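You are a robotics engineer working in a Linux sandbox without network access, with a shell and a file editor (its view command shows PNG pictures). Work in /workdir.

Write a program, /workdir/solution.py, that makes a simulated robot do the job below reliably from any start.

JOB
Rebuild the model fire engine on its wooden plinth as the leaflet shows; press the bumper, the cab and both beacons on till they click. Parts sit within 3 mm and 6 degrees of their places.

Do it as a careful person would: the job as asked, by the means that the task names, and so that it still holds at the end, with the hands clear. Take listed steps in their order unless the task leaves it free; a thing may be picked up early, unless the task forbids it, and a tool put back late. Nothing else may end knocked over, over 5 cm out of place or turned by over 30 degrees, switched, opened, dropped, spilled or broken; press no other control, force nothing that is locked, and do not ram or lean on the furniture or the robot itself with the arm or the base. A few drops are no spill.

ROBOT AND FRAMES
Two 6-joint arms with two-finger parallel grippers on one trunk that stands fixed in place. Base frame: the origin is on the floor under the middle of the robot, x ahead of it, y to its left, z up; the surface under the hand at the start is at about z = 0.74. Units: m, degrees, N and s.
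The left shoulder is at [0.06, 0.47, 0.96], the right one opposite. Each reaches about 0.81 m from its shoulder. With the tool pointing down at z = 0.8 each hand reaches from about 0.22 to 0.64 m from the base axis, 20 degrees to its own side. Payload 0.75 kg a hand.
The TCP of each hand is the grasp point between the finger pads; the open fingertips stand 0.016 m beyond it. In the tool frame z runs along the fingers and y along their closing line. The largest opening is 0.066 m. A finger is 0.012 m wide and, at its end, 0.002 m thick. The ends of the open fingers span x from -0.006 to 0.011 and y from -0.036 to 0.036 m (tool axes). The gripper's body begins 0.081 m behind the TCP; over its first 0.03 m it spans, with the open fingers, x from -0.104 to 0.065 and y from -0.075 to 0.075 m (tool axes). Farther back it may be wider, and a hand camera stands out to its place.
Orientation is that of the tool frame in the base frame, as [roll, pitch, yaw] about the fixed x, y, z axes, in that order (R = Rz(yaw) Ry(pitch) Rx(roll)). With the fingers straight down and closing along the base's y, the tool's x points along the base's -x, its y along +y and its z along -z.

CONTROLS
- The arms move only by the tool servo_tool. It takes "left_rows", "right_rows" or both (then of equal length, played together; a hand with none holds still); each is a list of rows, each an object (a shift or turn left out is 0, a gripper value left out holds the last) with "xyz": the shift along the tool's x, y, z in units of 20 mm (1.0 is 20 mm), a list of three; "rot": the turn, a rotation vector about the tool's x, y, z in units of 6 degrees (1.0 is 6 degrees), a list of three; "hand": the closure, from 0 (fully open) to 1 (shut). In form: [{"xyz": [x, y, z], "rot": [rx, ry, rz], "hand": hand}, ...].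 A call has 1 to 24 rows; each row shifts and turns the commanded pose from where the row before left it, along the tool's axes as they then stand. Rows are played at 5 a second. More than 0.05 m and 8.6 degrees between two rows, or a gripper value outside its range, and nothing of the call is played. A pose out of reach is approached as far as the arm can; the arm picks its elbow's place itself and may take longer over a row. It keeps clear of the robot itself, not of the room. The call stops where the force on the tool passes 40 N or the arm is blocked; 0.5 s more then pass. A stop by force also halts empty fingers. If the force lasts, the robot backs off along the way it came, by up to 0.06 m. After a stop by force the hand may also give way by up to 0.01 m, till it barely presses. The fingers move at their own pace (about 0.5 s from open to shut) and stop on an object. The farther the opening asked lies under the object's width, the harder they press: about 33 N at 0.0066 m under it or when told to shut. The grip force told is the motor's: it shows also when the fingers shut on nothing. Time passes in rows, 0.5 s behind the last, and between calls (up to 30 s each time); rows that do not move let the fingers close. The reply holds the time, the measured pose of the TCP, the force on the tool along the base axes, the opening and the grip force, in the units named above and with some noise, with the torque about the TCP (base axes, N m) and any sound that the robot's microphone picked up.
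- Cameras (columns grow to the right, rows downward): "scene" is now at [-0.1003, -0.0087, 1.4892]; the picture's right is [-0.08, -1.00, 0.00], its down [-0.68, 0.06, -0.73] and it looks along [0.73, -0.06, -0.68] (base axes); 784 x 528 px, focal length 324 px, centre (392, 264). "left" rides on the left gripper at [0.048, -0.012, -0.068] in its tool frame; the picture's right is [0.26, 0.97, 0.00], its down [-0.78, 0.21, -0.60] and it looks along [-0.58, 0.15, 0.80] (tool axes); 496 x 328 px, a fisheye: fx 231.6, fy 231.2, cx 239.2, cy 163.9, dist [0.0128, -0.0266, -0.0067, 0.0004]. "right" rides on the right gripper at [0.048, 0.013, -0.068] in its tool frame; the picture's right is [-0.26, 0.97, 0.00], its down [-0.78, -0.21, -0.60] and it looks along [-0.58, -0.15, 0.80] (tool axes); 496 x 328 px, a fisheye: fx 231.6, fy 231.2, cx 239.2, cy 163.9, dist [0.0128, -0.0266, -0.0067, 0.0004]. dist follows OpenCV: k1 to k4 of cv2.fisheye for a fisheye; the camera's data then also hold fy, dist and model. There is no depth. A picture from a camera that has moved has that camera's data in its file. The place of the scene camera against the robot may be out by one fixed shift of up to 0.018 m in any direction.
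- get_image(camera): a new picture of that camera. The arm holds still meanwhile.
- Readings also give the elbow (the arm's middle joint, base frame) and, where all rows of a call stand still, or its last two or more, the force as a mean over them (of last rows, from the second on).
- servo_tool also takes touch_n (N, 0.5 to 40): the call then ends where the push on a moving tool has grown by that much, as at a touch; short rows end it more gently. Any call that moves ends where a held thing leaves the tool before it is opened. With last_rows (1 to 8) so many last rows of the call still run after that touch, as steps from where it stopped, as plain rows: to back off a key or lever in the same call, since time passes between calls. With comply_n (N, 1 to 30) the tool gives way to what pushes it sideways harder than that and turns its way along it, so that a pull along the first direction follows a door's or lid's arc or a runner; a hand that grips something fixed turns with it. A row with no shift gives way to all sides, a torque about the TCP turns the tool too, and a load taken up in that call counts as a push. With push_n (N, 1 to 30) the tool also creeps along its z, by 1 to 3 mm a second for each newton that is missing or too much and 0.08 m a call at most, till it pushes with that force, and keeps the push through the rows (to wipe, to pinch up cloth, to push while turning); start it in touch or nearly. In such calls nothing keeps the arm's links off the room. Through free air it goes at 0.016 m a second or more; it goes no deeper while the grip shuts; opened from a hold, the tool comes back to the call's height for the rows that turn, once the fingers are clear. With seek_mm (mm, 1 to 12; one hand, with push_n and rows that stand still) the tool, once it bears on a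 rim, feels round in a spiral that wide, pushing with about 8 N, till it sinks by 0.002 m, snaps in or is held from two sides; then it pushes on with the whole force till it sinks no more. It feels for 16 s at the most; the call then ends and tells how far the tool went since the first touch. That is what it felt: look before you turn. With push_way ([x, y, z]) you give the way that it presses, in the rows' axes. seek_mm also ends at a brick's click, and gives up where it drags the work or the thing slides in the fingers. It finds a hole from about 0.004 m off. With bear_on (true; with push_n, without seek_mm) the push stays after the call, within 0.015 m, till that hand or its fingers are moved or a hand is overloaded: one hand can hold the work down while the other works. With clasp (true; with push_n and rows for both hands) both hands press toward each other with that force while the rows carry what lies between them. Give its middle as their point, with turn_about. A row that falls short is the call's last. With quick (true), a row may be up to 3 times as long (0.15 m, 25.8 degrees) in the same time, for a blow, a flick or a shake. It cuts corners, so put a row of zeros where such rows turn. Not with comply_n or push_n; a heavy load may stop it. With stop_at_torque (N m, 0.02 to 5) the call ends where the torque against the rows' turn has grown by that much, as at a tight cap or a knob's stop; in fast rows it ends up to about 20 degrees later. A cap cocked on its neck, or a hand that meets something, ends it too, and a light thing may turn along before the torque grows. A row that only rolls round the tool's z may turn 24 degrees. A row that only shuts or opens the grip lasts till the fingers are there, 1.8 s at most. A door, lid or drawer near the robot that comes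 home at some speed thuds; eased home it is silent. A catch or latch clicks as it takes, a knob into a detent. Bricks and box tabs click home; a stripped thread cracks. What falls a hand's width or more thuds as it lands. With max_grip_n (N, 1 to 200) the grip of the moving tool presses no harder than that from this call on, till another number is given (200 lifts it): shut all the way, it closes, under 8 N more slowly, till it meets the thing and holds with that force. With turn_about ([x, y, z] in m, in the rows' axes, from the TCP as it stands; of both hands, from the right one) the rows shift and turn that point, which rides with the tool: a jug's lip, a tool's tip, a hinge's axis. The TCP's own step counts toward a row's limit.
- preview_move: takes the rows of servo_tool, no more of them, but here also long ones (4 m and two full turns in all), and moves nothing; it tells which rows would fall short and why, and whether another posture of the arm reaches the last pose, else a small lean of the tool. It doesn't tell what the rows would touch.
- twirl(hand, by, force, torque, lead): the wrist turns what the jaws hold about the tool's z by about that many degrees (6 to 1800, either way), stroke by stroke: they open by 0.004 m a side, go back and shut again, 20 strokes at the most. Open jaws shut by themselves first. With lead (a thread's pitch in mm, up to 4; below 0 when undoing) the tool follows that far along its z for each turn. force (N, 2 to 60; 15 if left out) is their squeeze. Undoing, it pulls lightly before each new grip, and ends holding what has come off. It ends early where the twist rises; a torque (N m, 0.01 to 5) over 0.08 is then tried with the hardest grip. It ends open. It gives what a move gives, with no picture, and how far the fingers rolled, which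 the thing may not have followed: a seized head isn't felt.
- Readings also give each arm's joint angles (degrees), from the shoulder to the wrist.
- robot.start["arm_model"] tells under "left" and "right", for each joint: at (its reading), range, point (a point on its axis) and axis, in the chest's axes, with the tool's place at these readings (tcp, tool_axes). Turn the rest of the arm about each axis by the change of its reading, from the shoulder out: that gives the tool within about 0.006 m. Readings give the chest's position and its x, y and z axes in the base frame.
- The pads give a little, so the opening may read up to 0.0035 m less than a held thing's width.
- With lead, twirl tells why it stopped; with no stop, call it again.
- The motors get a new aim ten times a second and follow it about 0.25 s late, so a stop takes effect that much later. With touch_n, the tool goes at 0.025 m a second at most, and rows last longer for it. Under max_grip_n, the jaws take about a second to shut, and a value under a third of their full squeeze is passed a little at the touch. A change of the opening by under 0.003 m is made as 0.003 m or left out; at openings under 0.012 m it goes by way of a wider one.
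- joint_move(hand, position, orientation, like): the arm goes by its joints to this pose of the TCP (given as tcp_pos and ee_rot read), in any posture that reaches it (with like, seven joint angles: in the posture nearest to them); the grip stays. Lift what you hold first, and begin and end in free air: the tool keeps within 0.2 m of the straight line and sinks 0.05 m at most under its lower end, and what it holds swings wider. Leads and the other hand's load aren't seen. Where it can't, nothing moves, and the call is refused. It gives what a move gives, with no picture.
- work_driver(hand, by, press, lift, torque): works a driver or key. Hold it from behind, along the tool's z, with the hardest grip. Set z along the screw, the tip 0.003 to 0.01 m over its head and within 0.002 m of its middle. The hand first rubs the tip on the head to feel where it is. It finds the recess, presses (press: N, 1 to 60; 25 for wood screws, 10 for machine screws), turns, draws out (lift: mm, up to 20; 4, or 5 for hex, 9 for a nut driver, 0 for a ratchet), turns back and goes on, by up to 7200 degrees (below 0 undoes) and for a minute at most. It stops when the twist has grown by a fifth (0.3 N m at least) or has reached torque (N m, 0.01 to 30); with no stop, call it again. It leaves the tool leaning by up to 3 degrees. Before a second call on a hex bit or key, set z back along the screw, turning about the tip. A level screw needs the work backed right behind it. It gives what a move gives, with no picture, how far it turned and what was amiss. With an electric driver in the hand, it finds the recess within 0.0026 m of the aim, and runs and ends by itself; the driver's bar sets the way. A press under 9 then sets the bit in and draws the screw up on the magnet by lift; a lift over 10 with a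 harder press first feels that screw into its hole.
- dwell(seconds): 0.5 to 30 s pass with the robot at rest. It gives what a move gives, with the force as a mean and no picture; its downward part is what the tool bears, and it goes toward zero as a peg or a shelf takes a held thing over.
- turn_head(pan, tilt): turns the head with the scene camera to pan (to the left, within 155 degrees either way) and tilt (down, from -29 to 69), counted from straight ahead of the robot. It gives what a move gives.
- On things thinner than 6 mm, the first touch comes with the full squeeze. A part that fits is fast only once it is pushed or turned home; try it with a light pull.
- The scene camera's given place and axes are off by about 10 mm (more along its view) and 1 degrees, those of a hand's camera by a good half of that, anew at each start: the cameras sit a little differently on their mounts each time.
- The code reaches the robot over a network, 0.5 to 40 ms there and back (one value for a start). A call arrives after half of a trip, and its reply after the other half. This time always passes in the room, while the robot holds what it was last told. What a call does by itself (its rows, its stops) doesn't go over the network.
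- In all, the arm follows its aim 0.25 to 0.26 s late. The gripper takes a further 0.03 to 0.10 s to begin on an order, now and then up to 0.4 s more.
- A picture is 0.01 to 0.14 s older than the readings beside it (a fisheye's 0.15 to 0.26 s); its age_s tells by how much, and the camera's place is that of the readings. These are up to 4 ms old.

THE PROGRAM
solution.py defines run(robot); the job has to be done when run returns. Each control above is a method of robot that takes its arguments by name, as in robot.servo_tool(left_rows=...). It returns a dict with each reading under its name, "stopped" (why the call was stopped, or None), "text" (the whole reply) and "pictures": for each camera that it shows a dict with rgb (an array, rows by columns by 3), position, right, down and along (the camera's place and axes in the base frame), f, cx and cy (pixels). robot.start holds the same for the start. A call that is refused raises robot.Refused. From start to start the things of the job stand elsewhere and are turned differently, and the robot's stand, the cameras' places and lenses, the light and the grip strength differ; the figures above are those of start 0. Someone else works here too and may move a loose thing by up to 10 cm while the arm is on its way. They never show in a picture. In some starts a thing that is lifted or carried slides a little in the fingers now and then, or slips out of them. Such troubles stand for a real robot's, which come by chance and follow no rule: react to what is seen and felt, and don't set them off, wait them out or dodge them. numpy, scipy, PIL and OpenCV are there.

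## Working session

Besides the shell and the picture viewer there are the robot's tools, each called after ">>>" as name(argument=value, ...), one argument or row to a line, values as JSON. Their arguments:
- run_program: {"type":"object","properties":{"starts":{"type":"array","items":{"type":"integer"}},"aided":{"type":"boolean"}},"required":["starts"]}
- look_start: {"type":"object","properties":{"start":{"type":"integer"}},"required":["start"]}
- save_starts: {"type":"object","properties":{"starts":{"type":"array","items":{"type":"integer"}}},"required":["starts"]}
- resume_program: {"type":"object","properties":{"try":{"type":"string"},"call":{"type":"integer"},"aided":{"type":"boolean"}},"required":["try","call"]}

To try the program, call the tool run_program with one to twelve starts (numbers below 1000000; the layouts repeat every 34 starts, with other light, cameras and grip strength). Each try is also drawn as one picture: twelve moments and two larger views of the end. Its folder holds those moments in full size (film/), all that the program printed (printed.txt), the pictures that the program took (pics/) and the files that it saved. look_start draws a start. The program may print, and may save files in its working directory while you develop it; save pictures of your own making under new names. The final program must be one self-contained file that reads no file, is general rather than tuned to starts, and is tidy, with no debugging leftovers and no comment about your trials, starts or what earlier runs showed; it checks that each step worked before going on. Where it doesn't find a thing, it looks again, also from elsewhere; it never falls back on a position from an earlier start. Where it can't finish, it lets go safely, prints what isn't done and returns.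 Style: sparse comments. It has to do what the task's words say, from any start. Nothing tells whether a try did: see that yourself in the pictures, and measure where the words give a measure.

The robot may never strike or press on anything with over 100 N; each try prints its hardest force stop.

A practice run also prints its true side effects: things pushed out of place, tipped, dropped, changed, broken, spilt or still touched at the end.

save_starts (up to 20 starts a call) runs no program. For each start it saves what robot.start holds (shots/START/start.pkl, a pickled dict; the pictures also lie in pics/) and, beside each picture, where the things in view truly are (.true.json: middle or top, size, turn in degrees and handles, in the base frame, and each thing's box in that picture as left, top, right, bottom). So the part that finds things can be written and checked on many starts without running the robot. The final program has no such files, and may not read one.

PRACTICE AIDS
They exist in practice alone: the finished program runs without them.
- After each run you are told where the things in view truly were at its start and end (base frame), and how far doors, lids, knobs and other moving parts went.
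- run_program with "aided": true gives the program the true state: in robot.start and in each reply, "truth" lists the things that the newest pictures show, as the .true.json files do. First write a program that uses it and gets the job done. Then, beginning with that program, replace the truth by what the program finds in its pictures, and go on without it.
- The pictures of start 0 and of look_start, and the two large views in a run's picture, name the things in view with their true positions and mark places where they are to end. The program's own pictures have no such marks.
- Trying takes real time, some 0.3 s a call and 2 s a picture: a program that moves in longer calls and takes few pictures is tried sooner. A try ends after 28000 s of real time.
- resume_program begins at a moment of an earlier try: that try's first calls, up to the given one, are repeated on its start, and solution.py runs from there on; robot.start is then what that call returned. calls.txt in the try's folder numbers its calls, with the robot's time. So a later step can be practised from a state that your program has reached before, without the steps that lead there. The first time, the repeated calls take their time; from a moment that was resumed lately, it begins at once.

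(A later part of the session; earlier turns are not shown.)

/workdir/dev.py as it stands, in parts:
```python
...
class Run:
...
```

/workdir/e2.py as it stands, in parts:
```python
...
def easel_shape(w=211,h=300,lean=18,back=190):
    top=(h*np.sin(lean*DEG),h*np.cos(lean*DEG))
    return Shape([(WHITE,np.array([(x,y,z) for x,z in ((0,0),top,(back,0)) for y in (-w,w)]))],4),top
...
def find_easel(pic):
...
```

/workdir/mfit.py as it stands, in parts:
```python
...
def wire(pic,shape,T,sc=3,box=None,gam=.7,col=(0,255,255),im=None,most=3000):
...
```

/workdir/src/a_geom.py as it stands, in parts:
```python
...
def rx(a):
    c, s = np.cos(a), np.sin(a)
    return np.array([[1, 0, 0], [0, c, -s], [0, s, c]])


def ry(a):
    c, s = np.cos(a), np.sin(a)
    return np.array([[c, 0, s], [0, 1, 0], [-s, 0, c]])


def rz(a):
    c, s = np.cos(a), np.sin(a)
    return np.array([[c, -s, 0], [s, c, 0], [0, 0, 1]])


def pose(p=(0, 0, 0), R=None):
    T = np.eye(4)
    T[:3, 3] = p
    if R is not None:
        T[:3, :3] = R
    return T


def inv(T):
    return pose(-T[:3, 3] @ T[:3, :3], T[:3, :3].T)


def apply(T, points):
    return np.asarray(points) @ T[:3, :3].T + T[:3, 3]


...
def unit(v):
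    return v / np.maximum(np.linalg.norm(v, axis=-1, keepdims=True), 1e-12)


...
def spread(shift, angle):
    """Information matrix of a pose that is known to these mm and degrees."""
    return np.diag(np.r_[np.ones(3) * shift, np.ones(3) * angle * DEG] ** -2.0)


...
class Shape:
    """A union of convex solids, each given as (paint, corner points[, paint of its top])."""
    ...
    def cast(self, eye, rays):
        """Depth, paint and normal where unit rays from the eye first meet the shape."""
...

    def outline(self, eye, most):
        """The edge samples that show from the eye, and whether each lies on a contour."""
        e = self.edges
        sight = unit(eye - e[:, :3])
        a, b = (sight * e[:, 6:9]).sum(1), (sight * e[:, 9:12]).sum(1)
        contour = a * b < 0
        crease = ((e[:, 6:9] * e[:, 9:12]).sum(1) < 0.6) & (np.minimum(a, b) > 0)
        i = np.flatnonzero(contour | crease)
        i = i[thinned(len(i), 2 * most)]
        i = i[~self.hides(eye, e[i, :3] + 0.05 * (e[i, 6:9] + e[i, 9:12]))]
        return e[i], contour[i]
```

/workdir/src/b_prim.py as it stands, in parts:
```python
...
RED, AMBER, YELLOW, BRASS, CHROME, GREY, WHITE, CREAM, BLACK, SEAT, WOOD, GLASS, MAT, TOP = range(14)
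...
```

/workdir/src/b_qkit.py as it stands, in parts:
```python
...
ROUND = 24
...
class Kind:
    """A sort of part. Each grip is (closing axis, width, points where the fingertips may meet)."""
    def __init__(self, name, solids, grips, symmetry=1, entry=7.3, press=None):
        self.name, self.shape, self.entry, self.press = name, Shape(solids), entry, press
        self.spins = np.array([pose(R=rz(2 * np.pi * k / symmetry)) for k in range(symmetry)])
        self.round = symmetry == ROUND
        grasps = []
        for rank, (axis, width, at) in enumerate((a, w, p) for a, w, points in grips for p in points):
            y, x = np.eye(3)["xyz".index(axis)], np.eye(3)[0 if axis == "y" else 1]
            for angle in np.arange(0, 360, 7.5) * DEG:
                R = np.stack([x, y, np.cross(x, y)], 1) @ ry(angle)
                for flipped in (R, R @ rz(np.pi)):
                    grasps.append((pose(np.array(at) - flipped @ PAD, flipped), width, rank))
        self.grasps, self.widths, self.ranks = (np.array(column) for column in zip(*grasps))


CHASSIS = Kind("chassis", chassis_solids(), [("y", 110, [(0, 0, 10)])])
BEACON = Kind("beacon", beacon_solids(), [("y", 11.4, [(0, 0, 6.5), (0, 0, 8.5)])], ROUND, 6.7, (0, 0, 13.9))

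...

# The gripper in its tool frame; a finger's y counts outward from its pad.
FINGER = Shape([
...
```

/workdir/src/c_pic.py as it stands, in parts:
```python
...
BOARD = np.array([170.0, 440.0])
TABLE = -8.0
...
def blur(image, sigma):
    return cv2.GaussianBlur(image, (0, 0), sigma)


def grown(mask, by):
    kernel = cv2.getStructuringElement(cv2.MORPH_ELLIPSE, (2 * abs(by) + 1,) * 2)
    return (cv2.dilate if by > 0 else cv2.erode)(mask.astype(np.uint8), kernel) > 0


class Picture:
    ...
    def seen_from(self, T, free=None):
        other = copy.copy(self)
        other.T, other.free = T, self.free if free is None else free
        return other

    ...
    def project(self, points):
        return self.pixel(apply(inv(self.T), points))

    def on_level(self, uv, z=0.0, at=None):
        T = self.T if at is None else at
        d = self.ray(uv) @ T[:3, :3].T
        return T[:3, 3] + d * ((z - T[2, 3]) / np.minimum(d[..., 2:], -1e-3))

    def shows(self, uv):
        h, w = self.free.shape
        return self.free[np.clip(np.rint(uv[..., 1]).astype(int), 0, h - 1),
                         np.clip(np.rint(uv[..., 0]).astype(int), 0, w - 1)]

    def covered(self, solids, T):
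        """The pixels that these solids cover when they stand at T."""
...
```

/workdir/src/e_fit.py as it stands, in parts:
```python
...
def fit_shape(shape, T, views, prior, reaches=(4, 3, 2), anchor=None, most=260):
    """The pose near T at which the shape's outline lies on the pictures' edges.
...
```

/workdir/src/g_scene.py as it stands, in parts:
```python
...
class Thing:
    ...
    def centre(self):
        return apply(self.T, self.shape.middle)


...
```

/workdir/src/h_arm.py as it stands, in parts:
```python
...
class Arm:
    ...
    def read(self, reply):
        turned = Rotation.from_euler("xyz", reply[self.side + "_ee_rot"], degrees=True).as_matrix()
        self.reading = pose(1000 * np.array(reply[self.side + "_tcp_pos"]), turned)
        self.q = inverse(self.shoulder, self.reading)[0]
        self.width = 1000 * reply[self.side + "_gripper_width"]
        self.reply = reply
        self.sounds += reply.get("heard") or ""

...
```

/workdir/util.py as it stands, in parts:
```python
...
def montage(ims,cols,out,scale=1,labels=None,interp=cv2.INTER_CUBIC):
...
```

View /workdir/v/a.png

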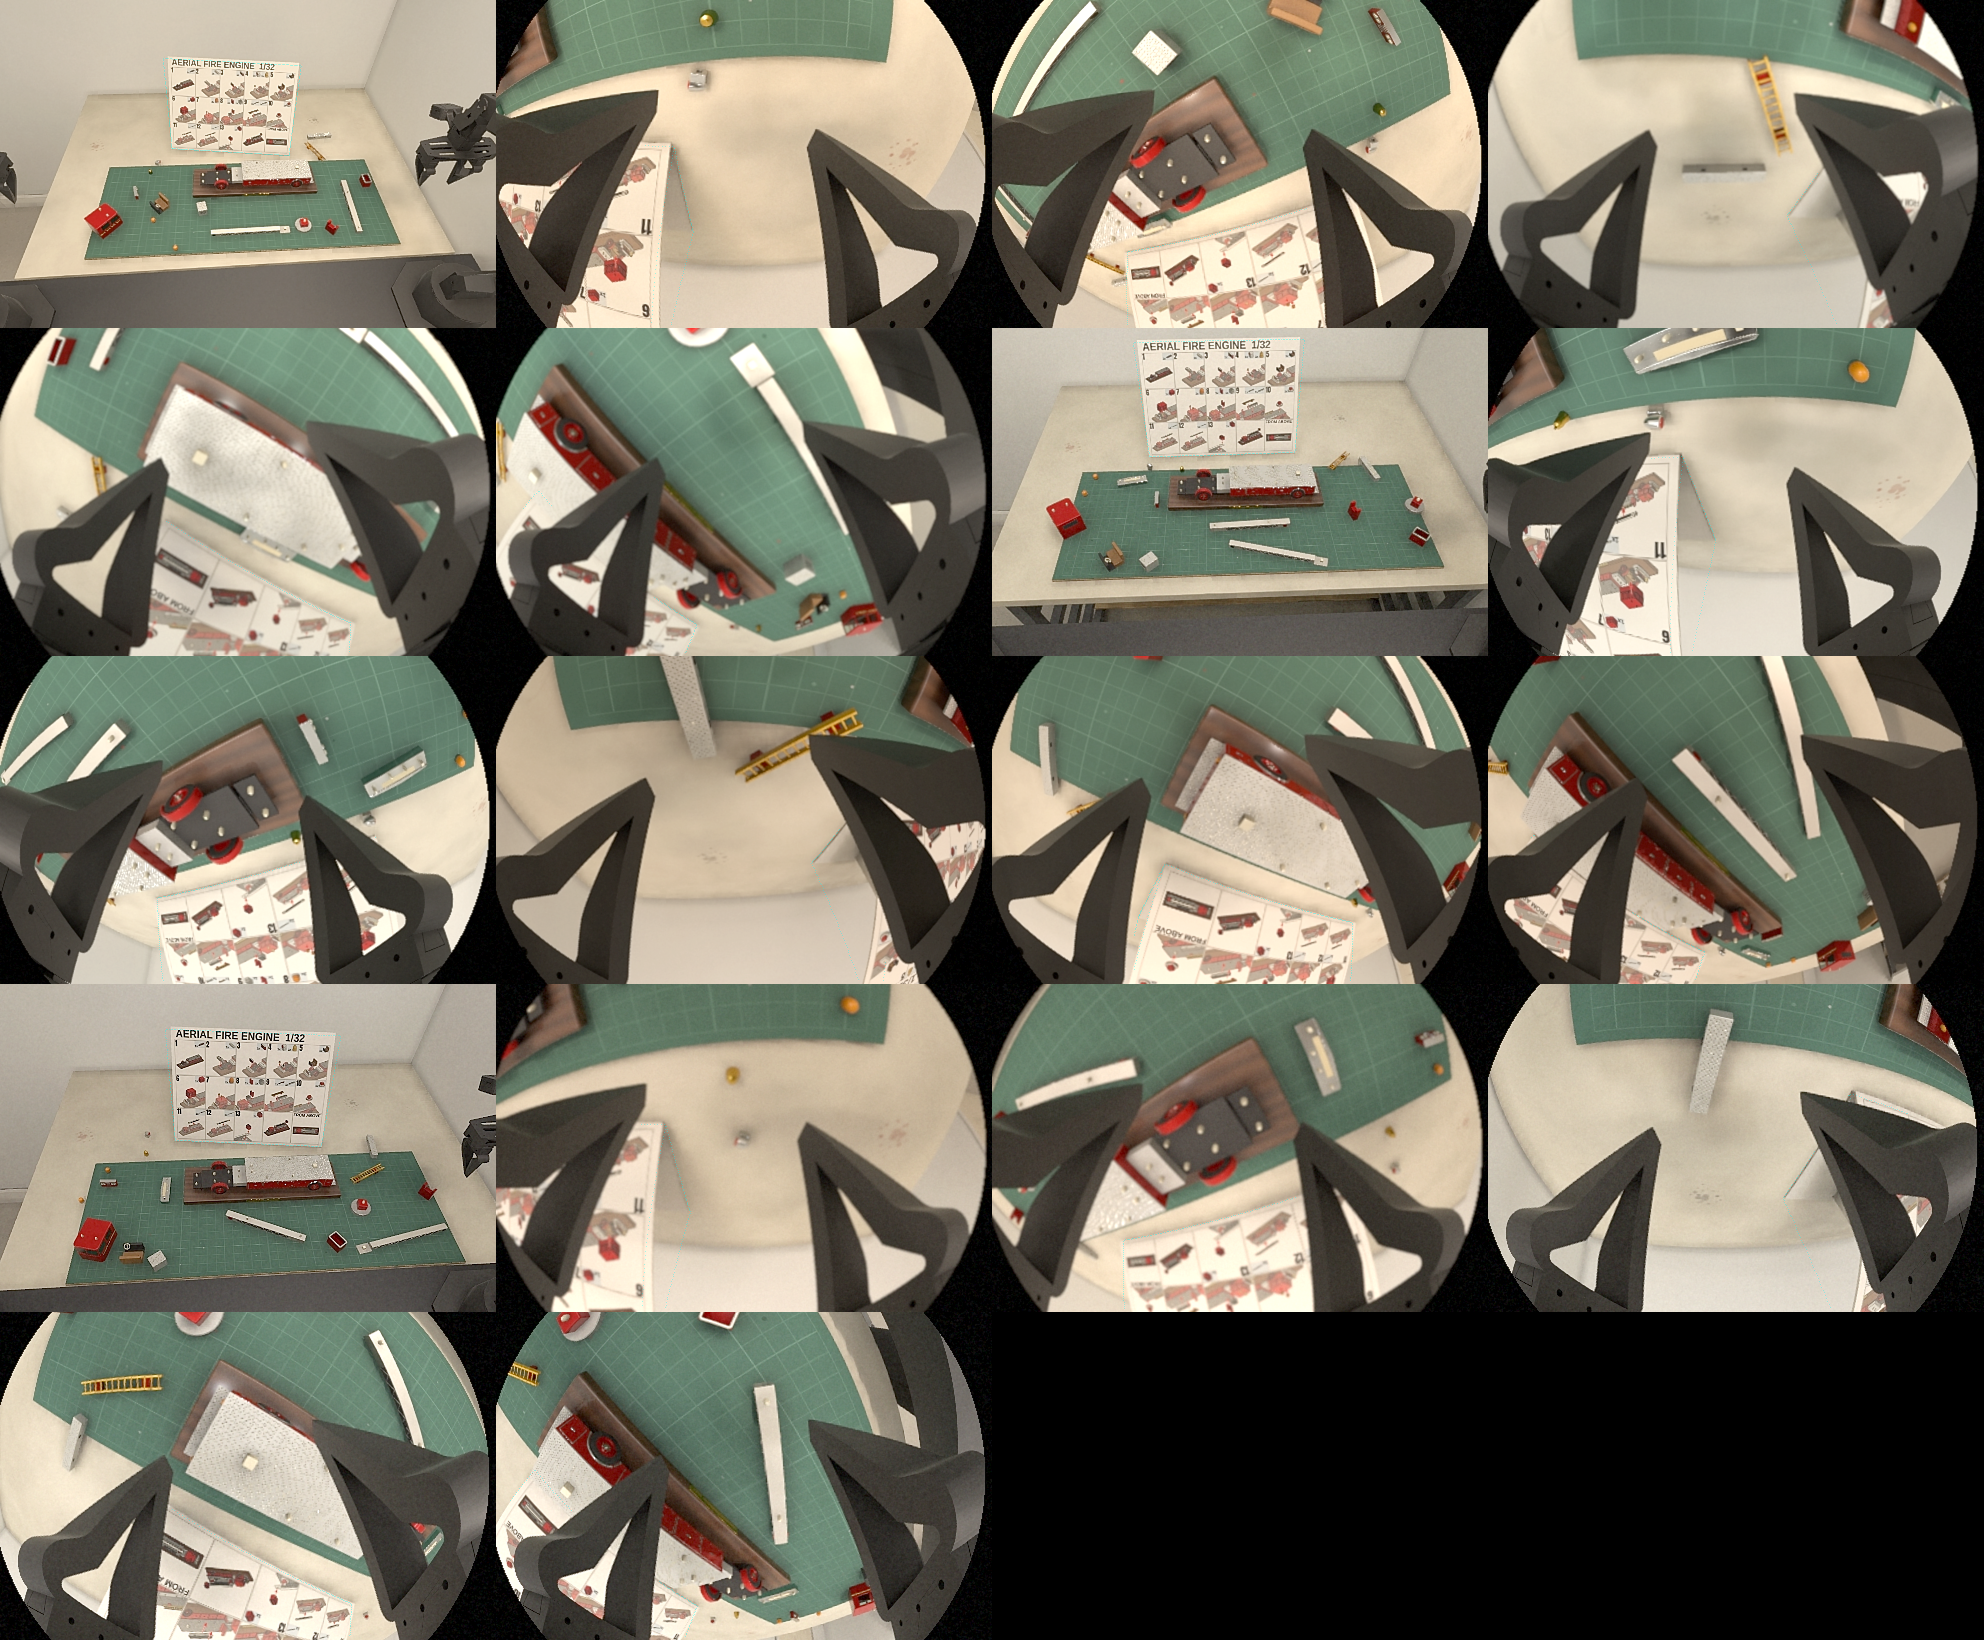

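```bash
cd /workdir; cat > e3.py <<'E'
from e2 import *
D=[]
for s in (1,9,14,21,22,28):
    r=Run('015_start%d'%s); pic=r.pic(1); pic.T=pickle.load(open('v/ov%d.pkl'%s,'rb'))
    sc,T=find_easel(pic); pics=[r.pic(n) for n in (4,5,6,7,8,15,16,17,18,19)]+[pic]
    prior=spread(np.array([15,15,.1]),np.array([.1,.1,4]))
    T,_,sh3=fit_shape(E,T,[(p,np.eye(4),[]) for p in pics],prior,(9,9,7,5,3,2)); D.append((T,pics))
def sc(**k):
    S,_=easel_shape(**k); return np.array([fit_shape(S,T,[(p,np.eye(4),[]) for p in pics],prior,(5,3,2),most=150)[2] for T,pics in D])
b=dict(w=211,h=300,lean=18,back=190)
for it in range(2):
  for k,vals in (('lean',range(12,25,2)),('w',range(202,220,2)),('h',range(284,312,4)),('back',(150,170,190,210))):
    R={v:sc(**dict(b,**{k:v})).mean().round(3) for v in vals}; b[k]=max(R,key=R.get); print(k,{a:float(v) for a,v in R.items()})
E
python3 e3.py
```

```text
lean {12: 0.444, 14: 0.454, 16: 0.472, 18: 0.486, 20: 0.48, 22: 0.48, 24: 0.505}
w {202: 0.444, 204: 0.453, 206: 0.475, 208: 0.484, 210: 0.497, 212: 0.481, 214: 0.458, 216: 0.42, 218: 0.401}
h {284: 0.499, 288: 0.505, 292: 0.502, 296: 0.513, 300: 0.497, 304: 0.53, 308: 0.461}
back {150: 0.532, 170: 0.537, 190: 0.53, 210: 0.524}
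lean {12: 0.45, 14: 0.462, 16: 0.462, 18: 0.477, 20: 0.507, 22: 0.527, 24: 0.537}
w {202: 0.46, 204: 0.473, 206: 0.491, 208: 0.523, 210: 0.537, 212: 0.499, 214: 0.471, 216: 0.438, 218: 0.413}
h {284: 0.504, 288: 0.51, 292: 0.506, 296: 0.519, 300: 0.502, 304: 0.537, 308: 0.465}
back {150: 0.532, 170: 0.537, 190: 0.53, 210: 0.524}
```

```bash
cd /workdir; cat > e3.py <<'E'
import e2
from e2 import *
D=[]
prior=spread(np.array([15,15,.1]),np.array([.1,.1,4]))
for s in (1,9,14,21,22,28):
    r=Run('015_start%d'%s); pic=r.pic(1); pic.T=pickle.load(open('v/ov%d.pkl'%s,'rb'))
    sc,T=find_easel(pic); pics=[r.pic(n) for n in (4,5,6,7,8,15,16,17,18,19)]+[pic]
    T,_,sh3=fit_shape(easel_shape(210,300,24,170)[0],T,[(p,np.eye(4),[]) for p in pics],prior,(9,9,7,5,3,2)); D.append((T,pics))
def sc(**k):
    S,_=easel_shape(**k); return np.array([fit_shape(S,T,[(p,np.eye(4),[]) for p in pics],prior,(5,3,2),most=150)[2] for T,pics in D])
for lean in (19,21,23,25,27,29): print(lean,[(h,sc(w=210,h=h,lean=lean,back=170).mean().round(3).item()) for h in (295,298,301,304,307)])
r=Run('015_start21'); T,pics=D[3]; S=easel_shape(210,300,24,170)[0]
montage([wire(r.pic(n),S,T,2,col=(0,0,255)) for n in (5,7,16,18)],2,'v/a.png')
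E
python3 e3.py
```

```text
19 [(295, 0.501), (298, 0.517), (301, 0.5), (304, 0.53), (307, 0.524)]
21 [(295, 0.517), (298, 0.538), (301, 0.503), (304, 0.562), (307, 0.503)]
23 [(295, 0.541), (298, 0.536), (301, 0.534), (304, 0.572), (307, 0.501)]
25 [(295, 0.564), (298, 0.547), (301, 0.57), (304, 0.582), (307, 0.517)]
27 [(295, 0.588), (298, 0.565), (301, 0.588), (304, 0.595), (307, 0.542)]
29 [(295, 0.575), (298, 0.547), (301, 0.573), (304, 0.579), (307, 0.523)]
```

View /workdir/v/a.png

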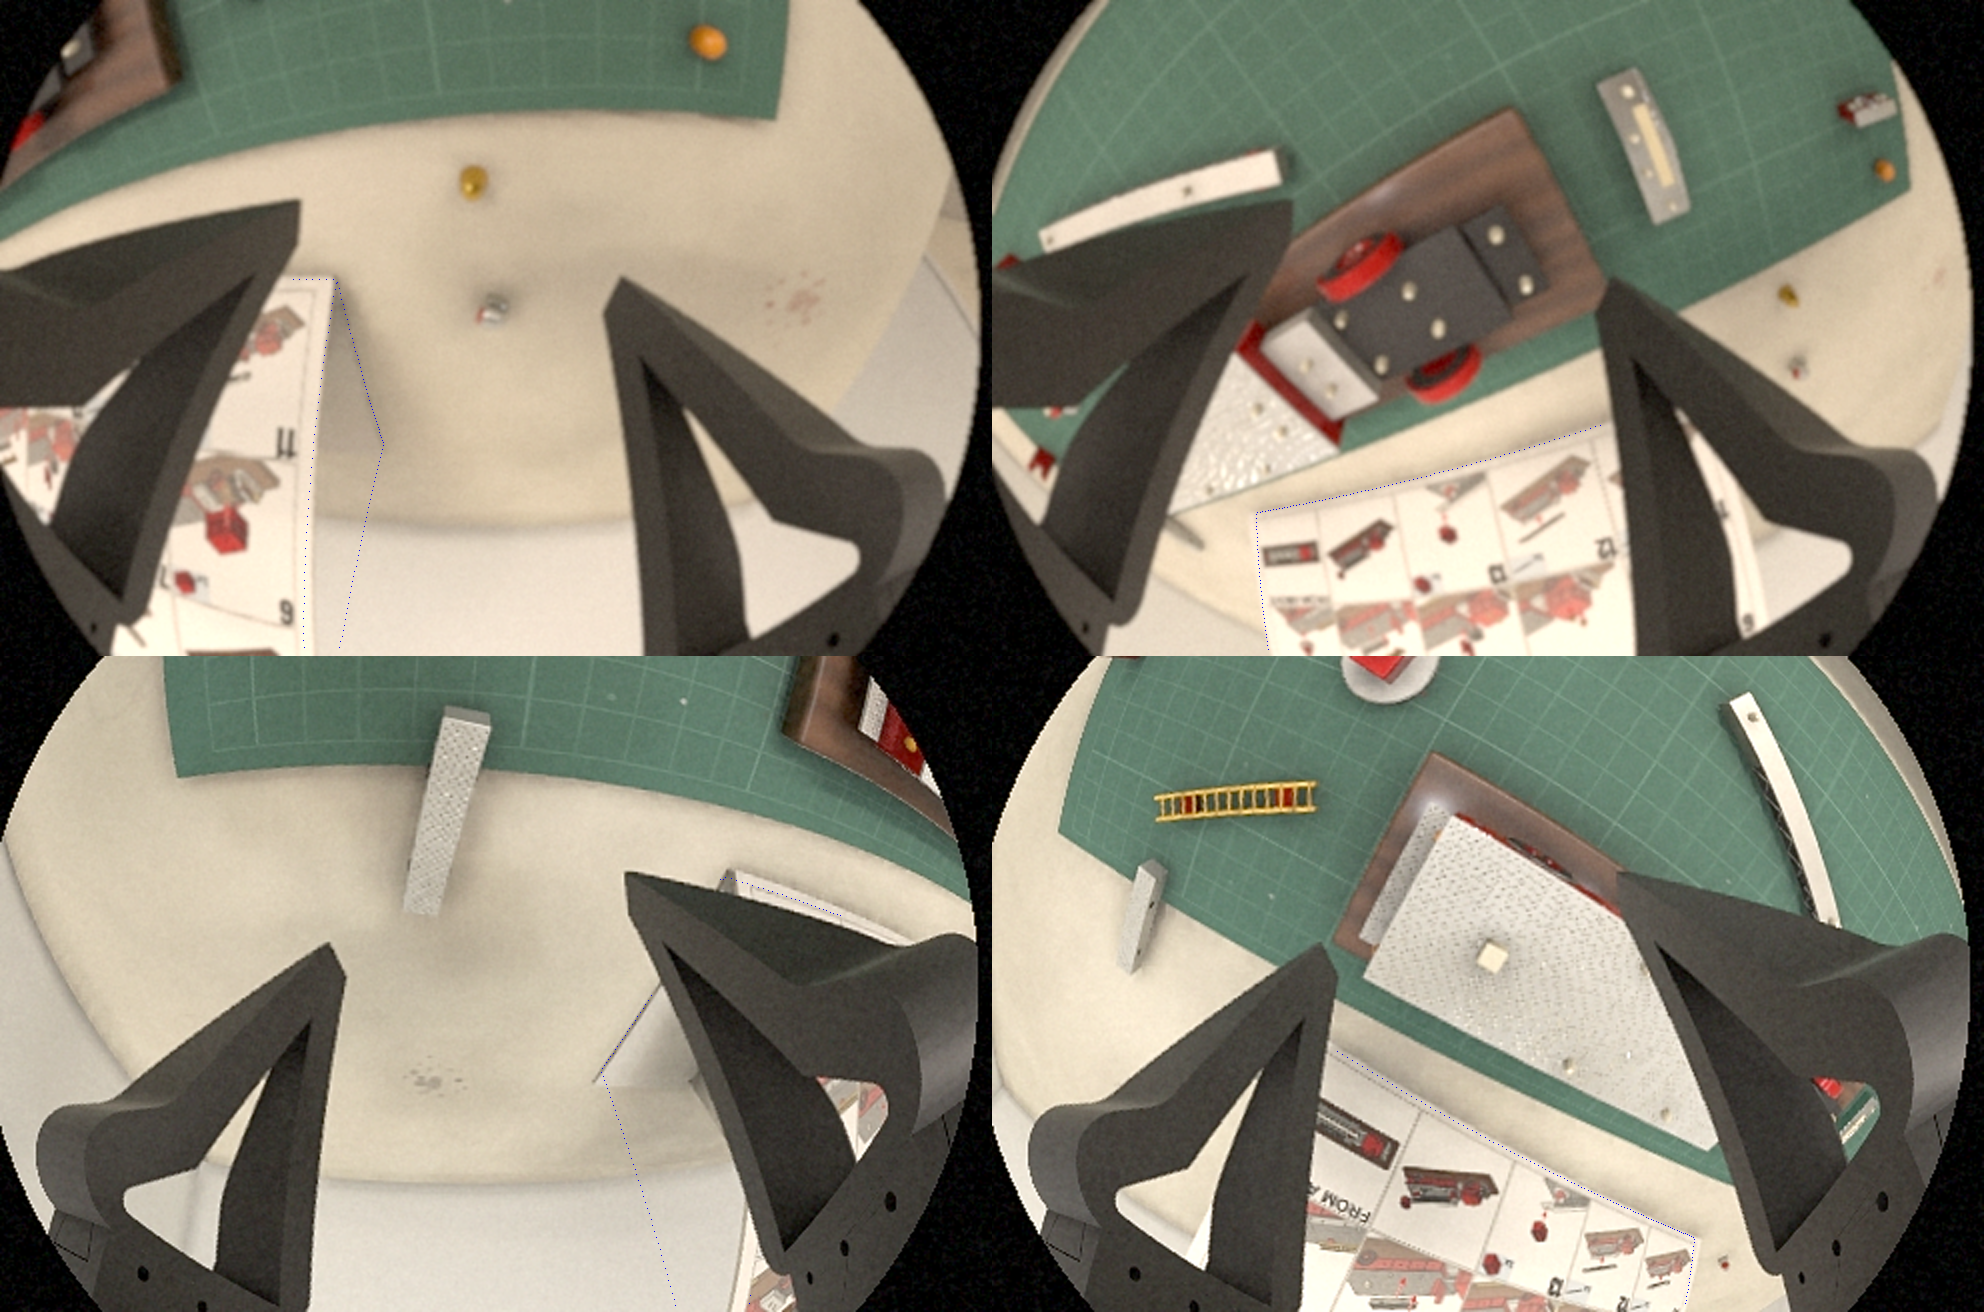

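```bash
cd /workdir
cat > src/f_find.py <<'E'


# Telling the parts from the table

# How each paint looks beside the mat, in shade and in light: log red / green, log blue / green, log brightness.
LOOKS = {
    RED: [(1.3, 0.0, -0.75, 0.5, 0.1, 0.35), (2.0, 0.08, -0.45, 0.45, 0.1, 0.3)],
    AMBER: [(0.95, -1.0, -0.2, 0.3, 0.45, 0.25), (0.82, -0.7, 0.3, 0.2, 0.3, 0.25)],
    YELLOW: [(0.55, -0.9, -0.3, 0.2, 0.35, 0.3), (0.52, -0.55, 0.35, 0.15, 0.25, 0.3)],
    BRASS: [(0.1, -0.7, -0.65, 0.18, 0.35, 0.35), (0.47, -0.5, 0.05, 0.12, 0.3, 0.35)],
    CHROME: [(0.1, 0.02, -0.3, 0.15, 0.04, 0.3), (0.34, 0.09, 0.45, 0.04, 0.035, 0.35)],
    GREY: [(0.3, 0.06, -0.05, 0.07, 0.03, 0.3), (0.35, 0.1, 0.75, 0.025, 0.02, 0.2)],
    WHITE: [(0.28, 0.03, 0.05, 0.08, 0.03, 0.3), (0.37, 0.08, 0.92, 0.025, 0.02, 0.12)],
    CREAM: [(0.39, 0.0, 0.35, 0.07, 0.05, 0.3), (0.42, -0.05, 0.82, 0.03, 0.035, 0.15)],
    BLACK: [(0.35, 0.07, -0.8, 0.15, 0.06, 0.35), (0.37, 0.12, -0.35, 0.04, 0.04, 0.2)],
    SEAT: [(0.62, -0.18, -0.35, 0.12, 0.08, 0.3), (0.61, -0.14, 0.09, 0.05, 0.05, 0.2)],
    WOOD: [(0.45, -0.1, -0.8, 0.15, 0.12, 0.3), (0.58, 0.0, -0.2, 0.07, 0.04, 0.25)],
    GLASS: [(0.5, 0.0, -0.8, 0.4, 0.15, 0.4), (1.1, 0.0, -0.7, 0.5, 0.15, 0.4)],
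    MAT: [(0.0, 0.0, -0.25, 0.035, 0.025, 0.2), (0.01, 0.0, 0.03, 0.04, 0.02, 0.12)],
    TOP: [(0.395, 0.015, 0.55, 0.022, 0.018, 0.2), (0.39, 0.03, 0.8, 0.018, 0.013, 0.1)],
}
FIELD = np.array([[-195.0, -540], [420, 540]])
ANY = MAT


def ground(xy):
    return np.where((np.abs(xy[..., :2]) < BOARD).all(-1), 0.0, TABLE)


def tints(pic):
    log = np.log(blur(pic.rgb, 0.8) + 10)
    return np.stack([log[..., 0] - log[..., 1], log[..., 2] - log[..., 1], log.mean(2)], 2)


def paint_evidence(pic, mat):
    """For each pixel, from -1 to 1, how much more it looks like each paint (last: any) than like the bare table."""
    colour = tints(pic) - mat
    on_board, on_table = pic.on_level(pic.pixels), pic.on_level(pic.pixels, TABLE)
    board = (np.abs(on_board[..., :2]) < BOARD).all(2)
    table = ~board & (np.abs(on_table[..., :2]) > BOARD).any(2) & ((on_table[..., :2] > FIELD[0]) & (on_table[..., :2] < FIELD[1])).all(2)
    board, table = grown(board, -2) & pic.free, grown(table, -2) & pic.free

    def likelihood(paint, colour):
        looks = np.array(LOOKS[paint], np.float32)
        return sum((1 + (((colour - m[:3]) / m[3:]) ** 2).sum(-1) / 6) ** -4.5 / m[3:].prod() for m in looks)

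    evidence = np.zeros((*board.shape, ANY + 1), np.float32)
    for region, paint in ((board, MAT), (table, TOP)):
        c = colour[region]
        if paint == TOP and len(c) > 2000:
            c = c - np.clip(np.median(c, 0) - LOOKS[TOP][1][:3], -0.04, 0.04)
        likely = np.stack([likelihood(p, c) for p in range(ANY)], 1)
        best = likely.max(1, keepdims=True)
        thing = np.tanh(np.log((0.3 * best + 0.3) / likelihood(paint, c)[:, None]) / 4)
        match = np.c_[np.sqrt(likely / best), np.ones(len(c))]
        evidence[region] = np.where(thing > 0, thing * (0.15 + 0.85 * match), thing)
    return evidence
E
cat > d1.py <<'E'
from dev import *
ims=[]
for s,ns in ((4,(5,6,16,18)),(21,(5,7,16,18)),(9,(5,7,16,8)),(33,(5,7,16,8))):
    r=Run('015_start%d'%s)
    for n in ns:
        pic=r.pic(n); mat=np.median(tints(pic)[grown(pic.green,-3)&pic.free],0); t0=time.time(); e=paint_evidence(pic,mat); t=time.time()-t0
        a=e[...,ANY]; v=np.stack([np.maximum(a,0)*255,np.maximum(a,0)*255,np.maximum(-a,0)*160],2)
        ims.append((0.75*v+0.25*pic.rgb).astype(np.uint8))
print(t); montage(ims,4,'v/a.png')
E
python3 d1.py
```

```text
0.18710660934448242
```

View /workdir/v/a.png

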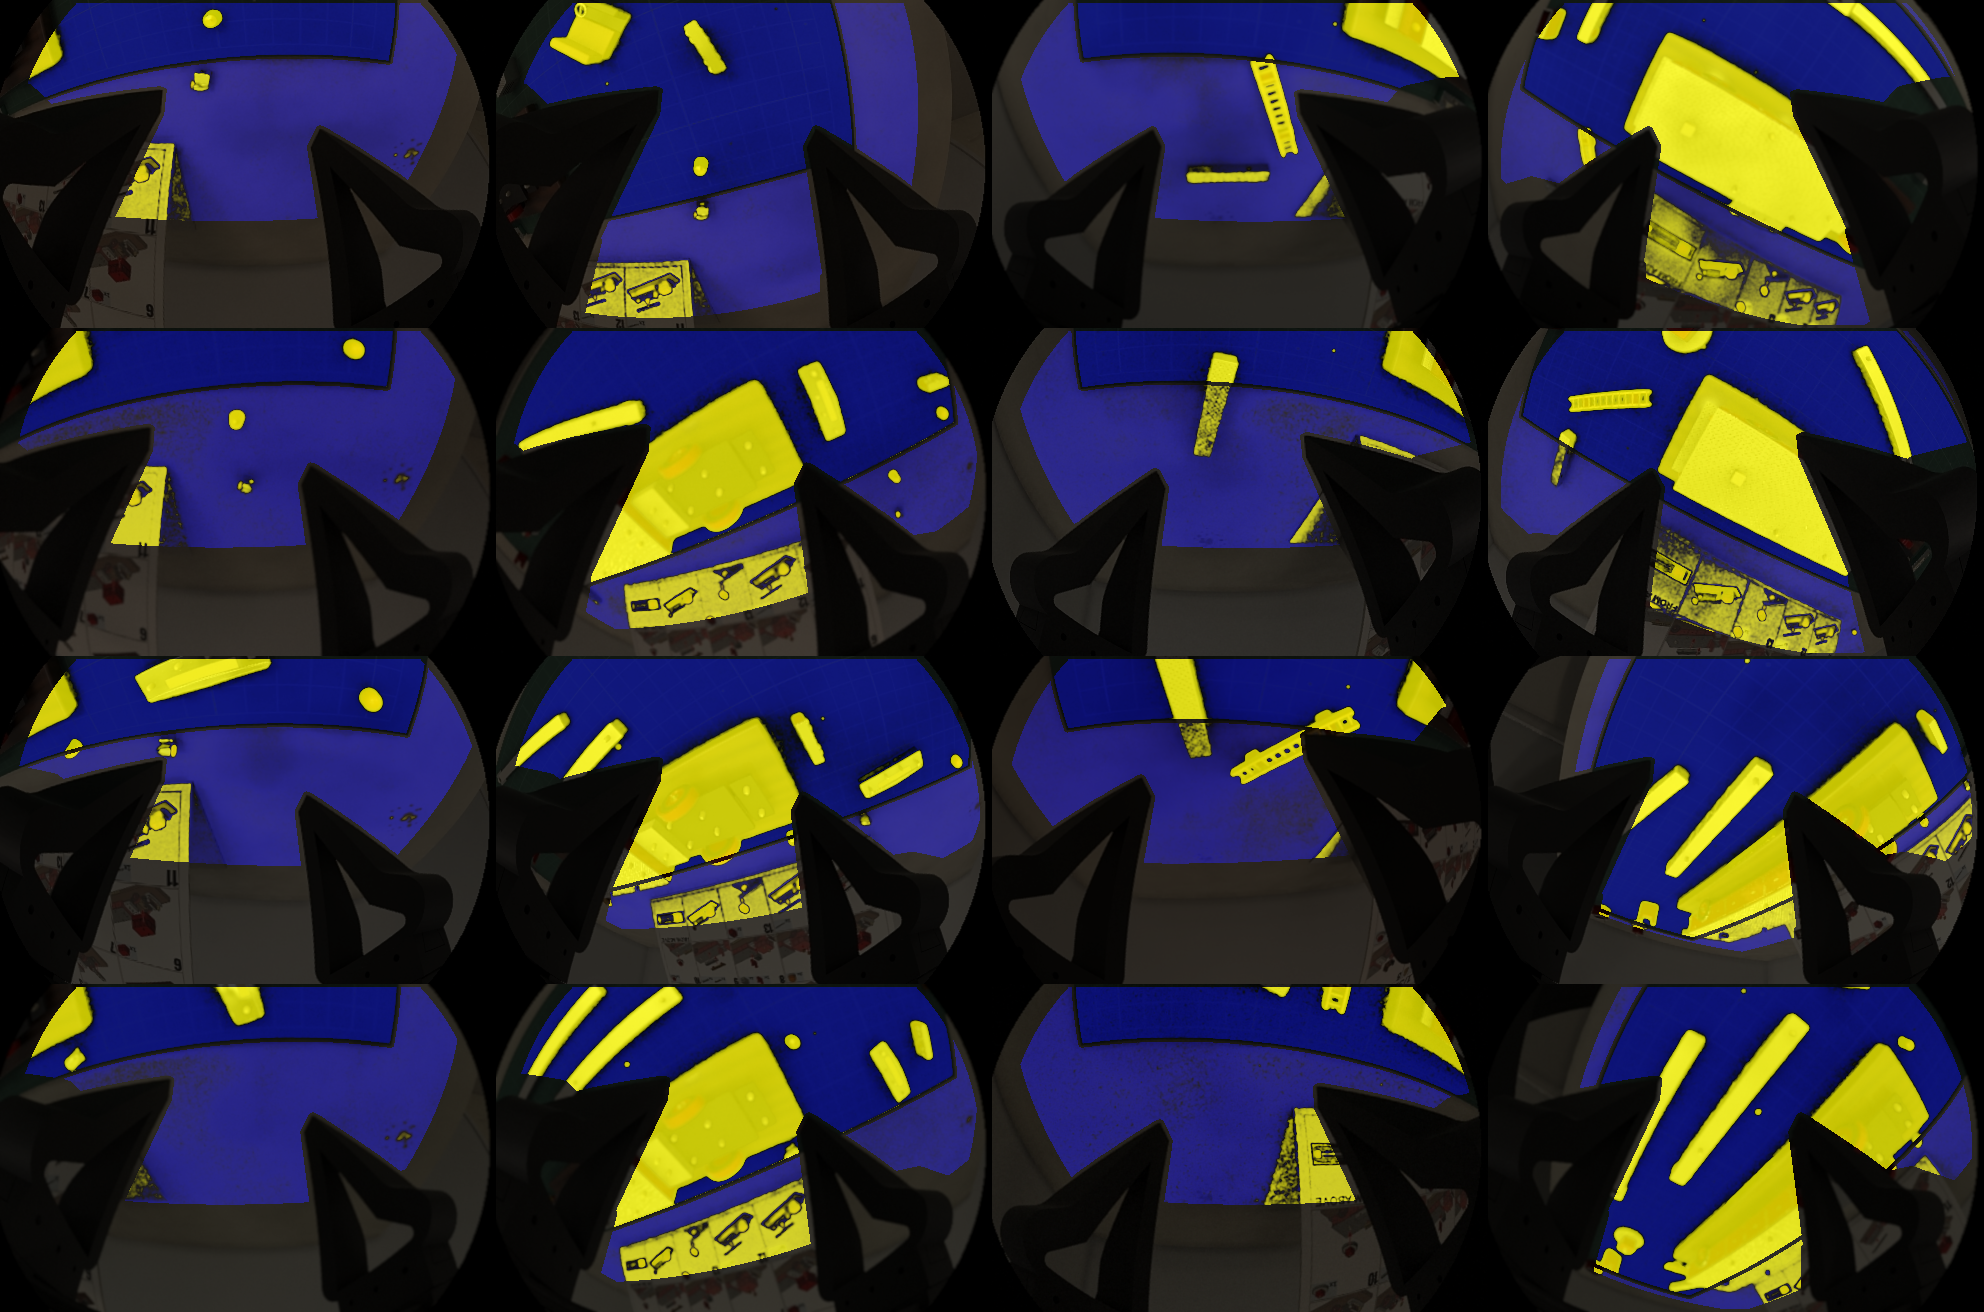

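```bash
cd /workdir; python3 - <<'E'
import re
s=open('src/a_geom.py').read()
s=s.replace('''    def outline(self, eye, most):''','''    def aspect(self, eye, count):
        """Even samples of the surface that shows from about there: points, paints, the area of each."""
        key = (*np.rint(4 * unit(eye - self.middle)), count)
        if key not in self.aspects:
            toward = unit(np.array(key[:3]))
            long = np.eye(3)[np.argmax(self.size * np.sqrt(1.001 - toward ** 2))]
            axes = unit(np.array([np.cross(toward, long), np.cross(np.cross(toward, long), toward)]))
            eye = self.middle + toward * 8 * self.radius
            half = 1.1 * np.abs((self.corners - self.middle) @ axes.T).max(0)
            n = np.arange(int(1.5 * count))
            spots = np.c_[n * 0.618034 % 1, (n + 0.5) / len(n)] * 2 - 1
            rays = unit(self.middle + spots * half @ axes - eye)
            depth, paint, _ = self.cast(eye, rays)
            hit = paint >= 0
            self.aspects[key] = eye + rays[hit] * depth[hit, None], paint[hit], 4 * half.prod() / len(n)
        return self.aspects[key]

    def outline(self, eye, most):''')
open('src/a_geom.py','w').write(s)
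s=open('src/b_qkit.py').read()
s=s.replace('''        self.round = symmetry == ROUND
''','''        self.round = symmetry == ROUND
        faces = [np.eye(3), rx(np.pi), ry(np.pi / 2), rx(np.pi / 2), rx(-np.pi / 2), ry(-np.pi / 2)]
        self.rests = [R for R in faces[:{1: 6, 2: 4}.get(symmetry, 3)]
                      if np.abs(R[2]) @ self.shape.size < 3.5 * (np.abs(R[:2]) @ self.shape.size).min()]
''')
s=s.replace('''BEACON = Kind(''','''CHASSIS.rests = CHASSIS.rests[:1]
BEACON = Kind(''')
s=s.replace('''# The gripper in its tool frame;''','''EASEL = Shape([(WHITE, np.array([(x, y, z) for x, z in ((0, 0), (137, 269), (176, 0)) for y in (-211, 211)], float))], 4)

# The gripper in its tool frame;''')
open('src/b_qkit.py','w').write(s)
E
cat >> src/f_find.py <<'E'


def evidence_at(pic, points, paints):
    uv = np.rint(pic.project(points)).astype(int)
    u, v = np.clip(uv[..., 0], 0, pic.free.shape[1] - 1), np.clip(uv[..., 1], 0, pic.free.shape[0] - 1)
    return pic.evidence[v, u, paints].astype(np.float32) * pic.free[v, u]


def sharpness(pic, points):
    """How much a picture counts at these points: more the nearer and the steeper."""
    sight = pic.T[:3, 3] - points
    distance = np.linalg.norm(sight, axis=-1)
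    return np.minimum(200 / distance, 1.5) ** 2 * np.clip(sight[..., 2] / distance, 0, 1)


def plan_view(pictures):
    """A map of the table: its cells, the evidence of a thing on each, and how well each was seen."""
    xy = np.stack(np.meshgrid(*(np.arange(*FIELD[:, j], CELL) for j in (0, 1)), indexing="ij"), 2)
    cells = np.dstack([xy, ground(xy) + 5])
    total, seen = np.zeros((2, *xy.shape[:2]))
    for pic in pictures:
        evidence = evidence_at(pic, cells, ANY)
        weight = sharpness(pic, cells) * (evidence != 0)
        total, seen = total + weight * evidence, seen + weight
    return cells, total / (seen + 0.1), seen


def blobs(pictures):
    """The cells of each patch of the table on which something lies."""
    cells, evidence, _ = plan_view(pictures)
    count, labels = cv2.connectedComponents(grown(blur(evidence, 0.7) > 0.2, 1).astype(np.uint8))
    return [cells[labels == k] for k in range(1, count) if np.maximum(evidence[labels == k], 0).sum() * CELL ** 2 > 25]


def best_views(pictures, points, most=4):
    worth = [(sharpness(pic, points) * pic.shows(pic.project(points))).mean() for pic in pictures]
    return [pictures[i] for i in np.argsort(worth)[::-1][:most] if worth[i] > 0.15 * max(worth)]


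def search(kind, pictures, centre, reach):
    """Tries every rest, turn and shift of a part near the centre. Gives the peaks, best first, as (score, pose)."""
    shape, level, n = kind.shape, float(ground(centre)), int(reach / CELL)
    side = n + int((2 * shape.radius + 10) / CELL)
    steps = np.arange(-side, side + 1) * CELL
    flat = np.stack(np.meshgrid(centre[0] + steps, centre[1] + steps, level + 8, indexing="ij"), 3)[:, :, 0]
    paints, views = np.unique(np.concatenate(shape.paints)), []
    for pic in pictures:
        maps = np.zeros((ANY, len(steps), len(steps)), np.float32)
        maps[paints] = evidence_at(pic, flat[None], paints[:, None, None]) * sharpness(pic, np.r_[centre, level])
        views.append((pic.T[:3, 3], np.lib.stride_tricks.sliding_window_view(maps, (2 * n + 1,) * 2, (1, 2))))
    peaks = []
    for R in kind.rests:
        fold = len(kind.spins) if abs(R[2, 2]) > 0.9 else 1
        count = int(np.ceil(max(1.3 * shape.radius, 16) / fold))
        tries = []
        for yaw in np.arange(count) * 2 * np.pi / fold / count:
            T = pose([*centre, level + np.abs(R[2]) @ shape.size / 2], rz(yaw) @ R) @ pose(-shape.middle)
            scores = 0
            for eye, windows in views:
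                points, paint, area = shape.aspect(apply(inv(T), eye), 110)
                d = apply(T, points) - eye
                xy = eye[:2] + d[:, :2] * ((level + 8 - eye[2]) / np.minimum(d[:, 2:], -1))
                i, j = np.clip(np.rint((xy - centre) / CELL).astype(int) + side - n, 0, 2 * (side - n)).T
                scores = scores + area * windows[paint, i, j].sum(0)
            shift = (np.array(np.unravel_index(scores.argmax(), scores.shape)) - n) * CELL
            tries.append((scores.max(), pose([*shift, 0]) @ T))
        near = range(-max(count * fold // 12, 1), max(count * fold // 12, 1) + 1)
        peaks += [t for k, t in enumerate(tries) if t[0] >= max(tries[(k + d) % count][0] for d in near)]
    return sorted(peaks, key=lambda peak: -peak[0])


def colour_score(shape, T, pictures):
    """The area that looks like the shape at T, less what doesn't, and the area in sight."""
    score = area = 0.0
    for pic in pictures:
        points, paints, each = shape.aspect(apply(inv(T), pic.T[:3, 3]), 500)
        evidence = evidence_at(pic, apply(T, points), paints)
        weight = each * sharpness(pic, apply(T, shape.middle))
        score, area = score + weight * evidence.sum(), area + weight * (evidence != 0).sum()
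    return score, area
E
sed -i 's/^ANY = MAT$/ANY, CELL = MAT, 2.0/' src/f_find.py
cat > d2.py <<'E'
from lay import *
import e2
from scipy.optimize import linear_sum_assignment
def prepared(s):
    r=Run('015_start%d'%s); pics=[r.pic(n) for n in range(3,24) if n!=13]
    for side in ('left','right'):
        P=[p for p in pics if p.side==side]; mat=np.median(np.vstack([tints(p)[grown(p.green,-3)&p.free] for p in P]),0)
        for p in P: p.evidence=paint_evidence(p,mat).astype(np.float16)
    ov=r.pic(1); ov.T=pickle.load(open('v/ov%d.pkl'%s,'rb')); e2.top=(137,269); T=e2.find_easel(ov)[1]
    T=fit_shape(EASEL,T,[(p,np.eye(4),[]) for p in pics+[ov]],spread(np.array([15,15,.1]),np.array([.1,.1,4])),(9,7,5,3,2))[0]
    return r,pics,T
def masked(pics,things):
    out=[]
    for p in pics:
        m=p.free.copy()
        for S,T in things: m&=~grown(p.covered(S.solids,T),8 if S is EASEL else 4)
        out.append(p.seen_from(p.T,m))
    return out
if __name__=='__main__':
  ims=[]
  for s in map(int,sys.argv[1:]):
    r,pics,TE=prepared(s); V=masked(pics,[(EASEL,TE),(CHASSIS.shape,r.extra['parts']['chassis'])]); t0=time.time()
    cells,e,seen=plan_view(V); B=blobs(V); print(s,len(B),time.time()-t0)
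    im=np.stack([np.maximum(e,0)*255,np.maximum(e,0)*255,np.minimum(seen,2)*100],2).astype(np.uint8)[::-1,::-1].copy()
    for b in B:
        c=b.mean(0); cv2.circle(im,(int((538-c[1])/2),int((419-c[0])/2)),2,(255,0,0),-1)
    ims.append(im)
  montage(ims,3,'v/a.png',1.2)
E
python3 d2.py 1 3 4 5 9 14 21 22 28
```

```text
1 16 0.8199162483215332
3 18 0.6679344177246094
4 17 0.6901109218597412
5 19 0.7494535446166992
9 16 0.6226532459259033
14 15 0.6967983245849609
21 15 0.7538340091705322
22 16 0.6187958717346191
28 16 0.7033743858337402
```

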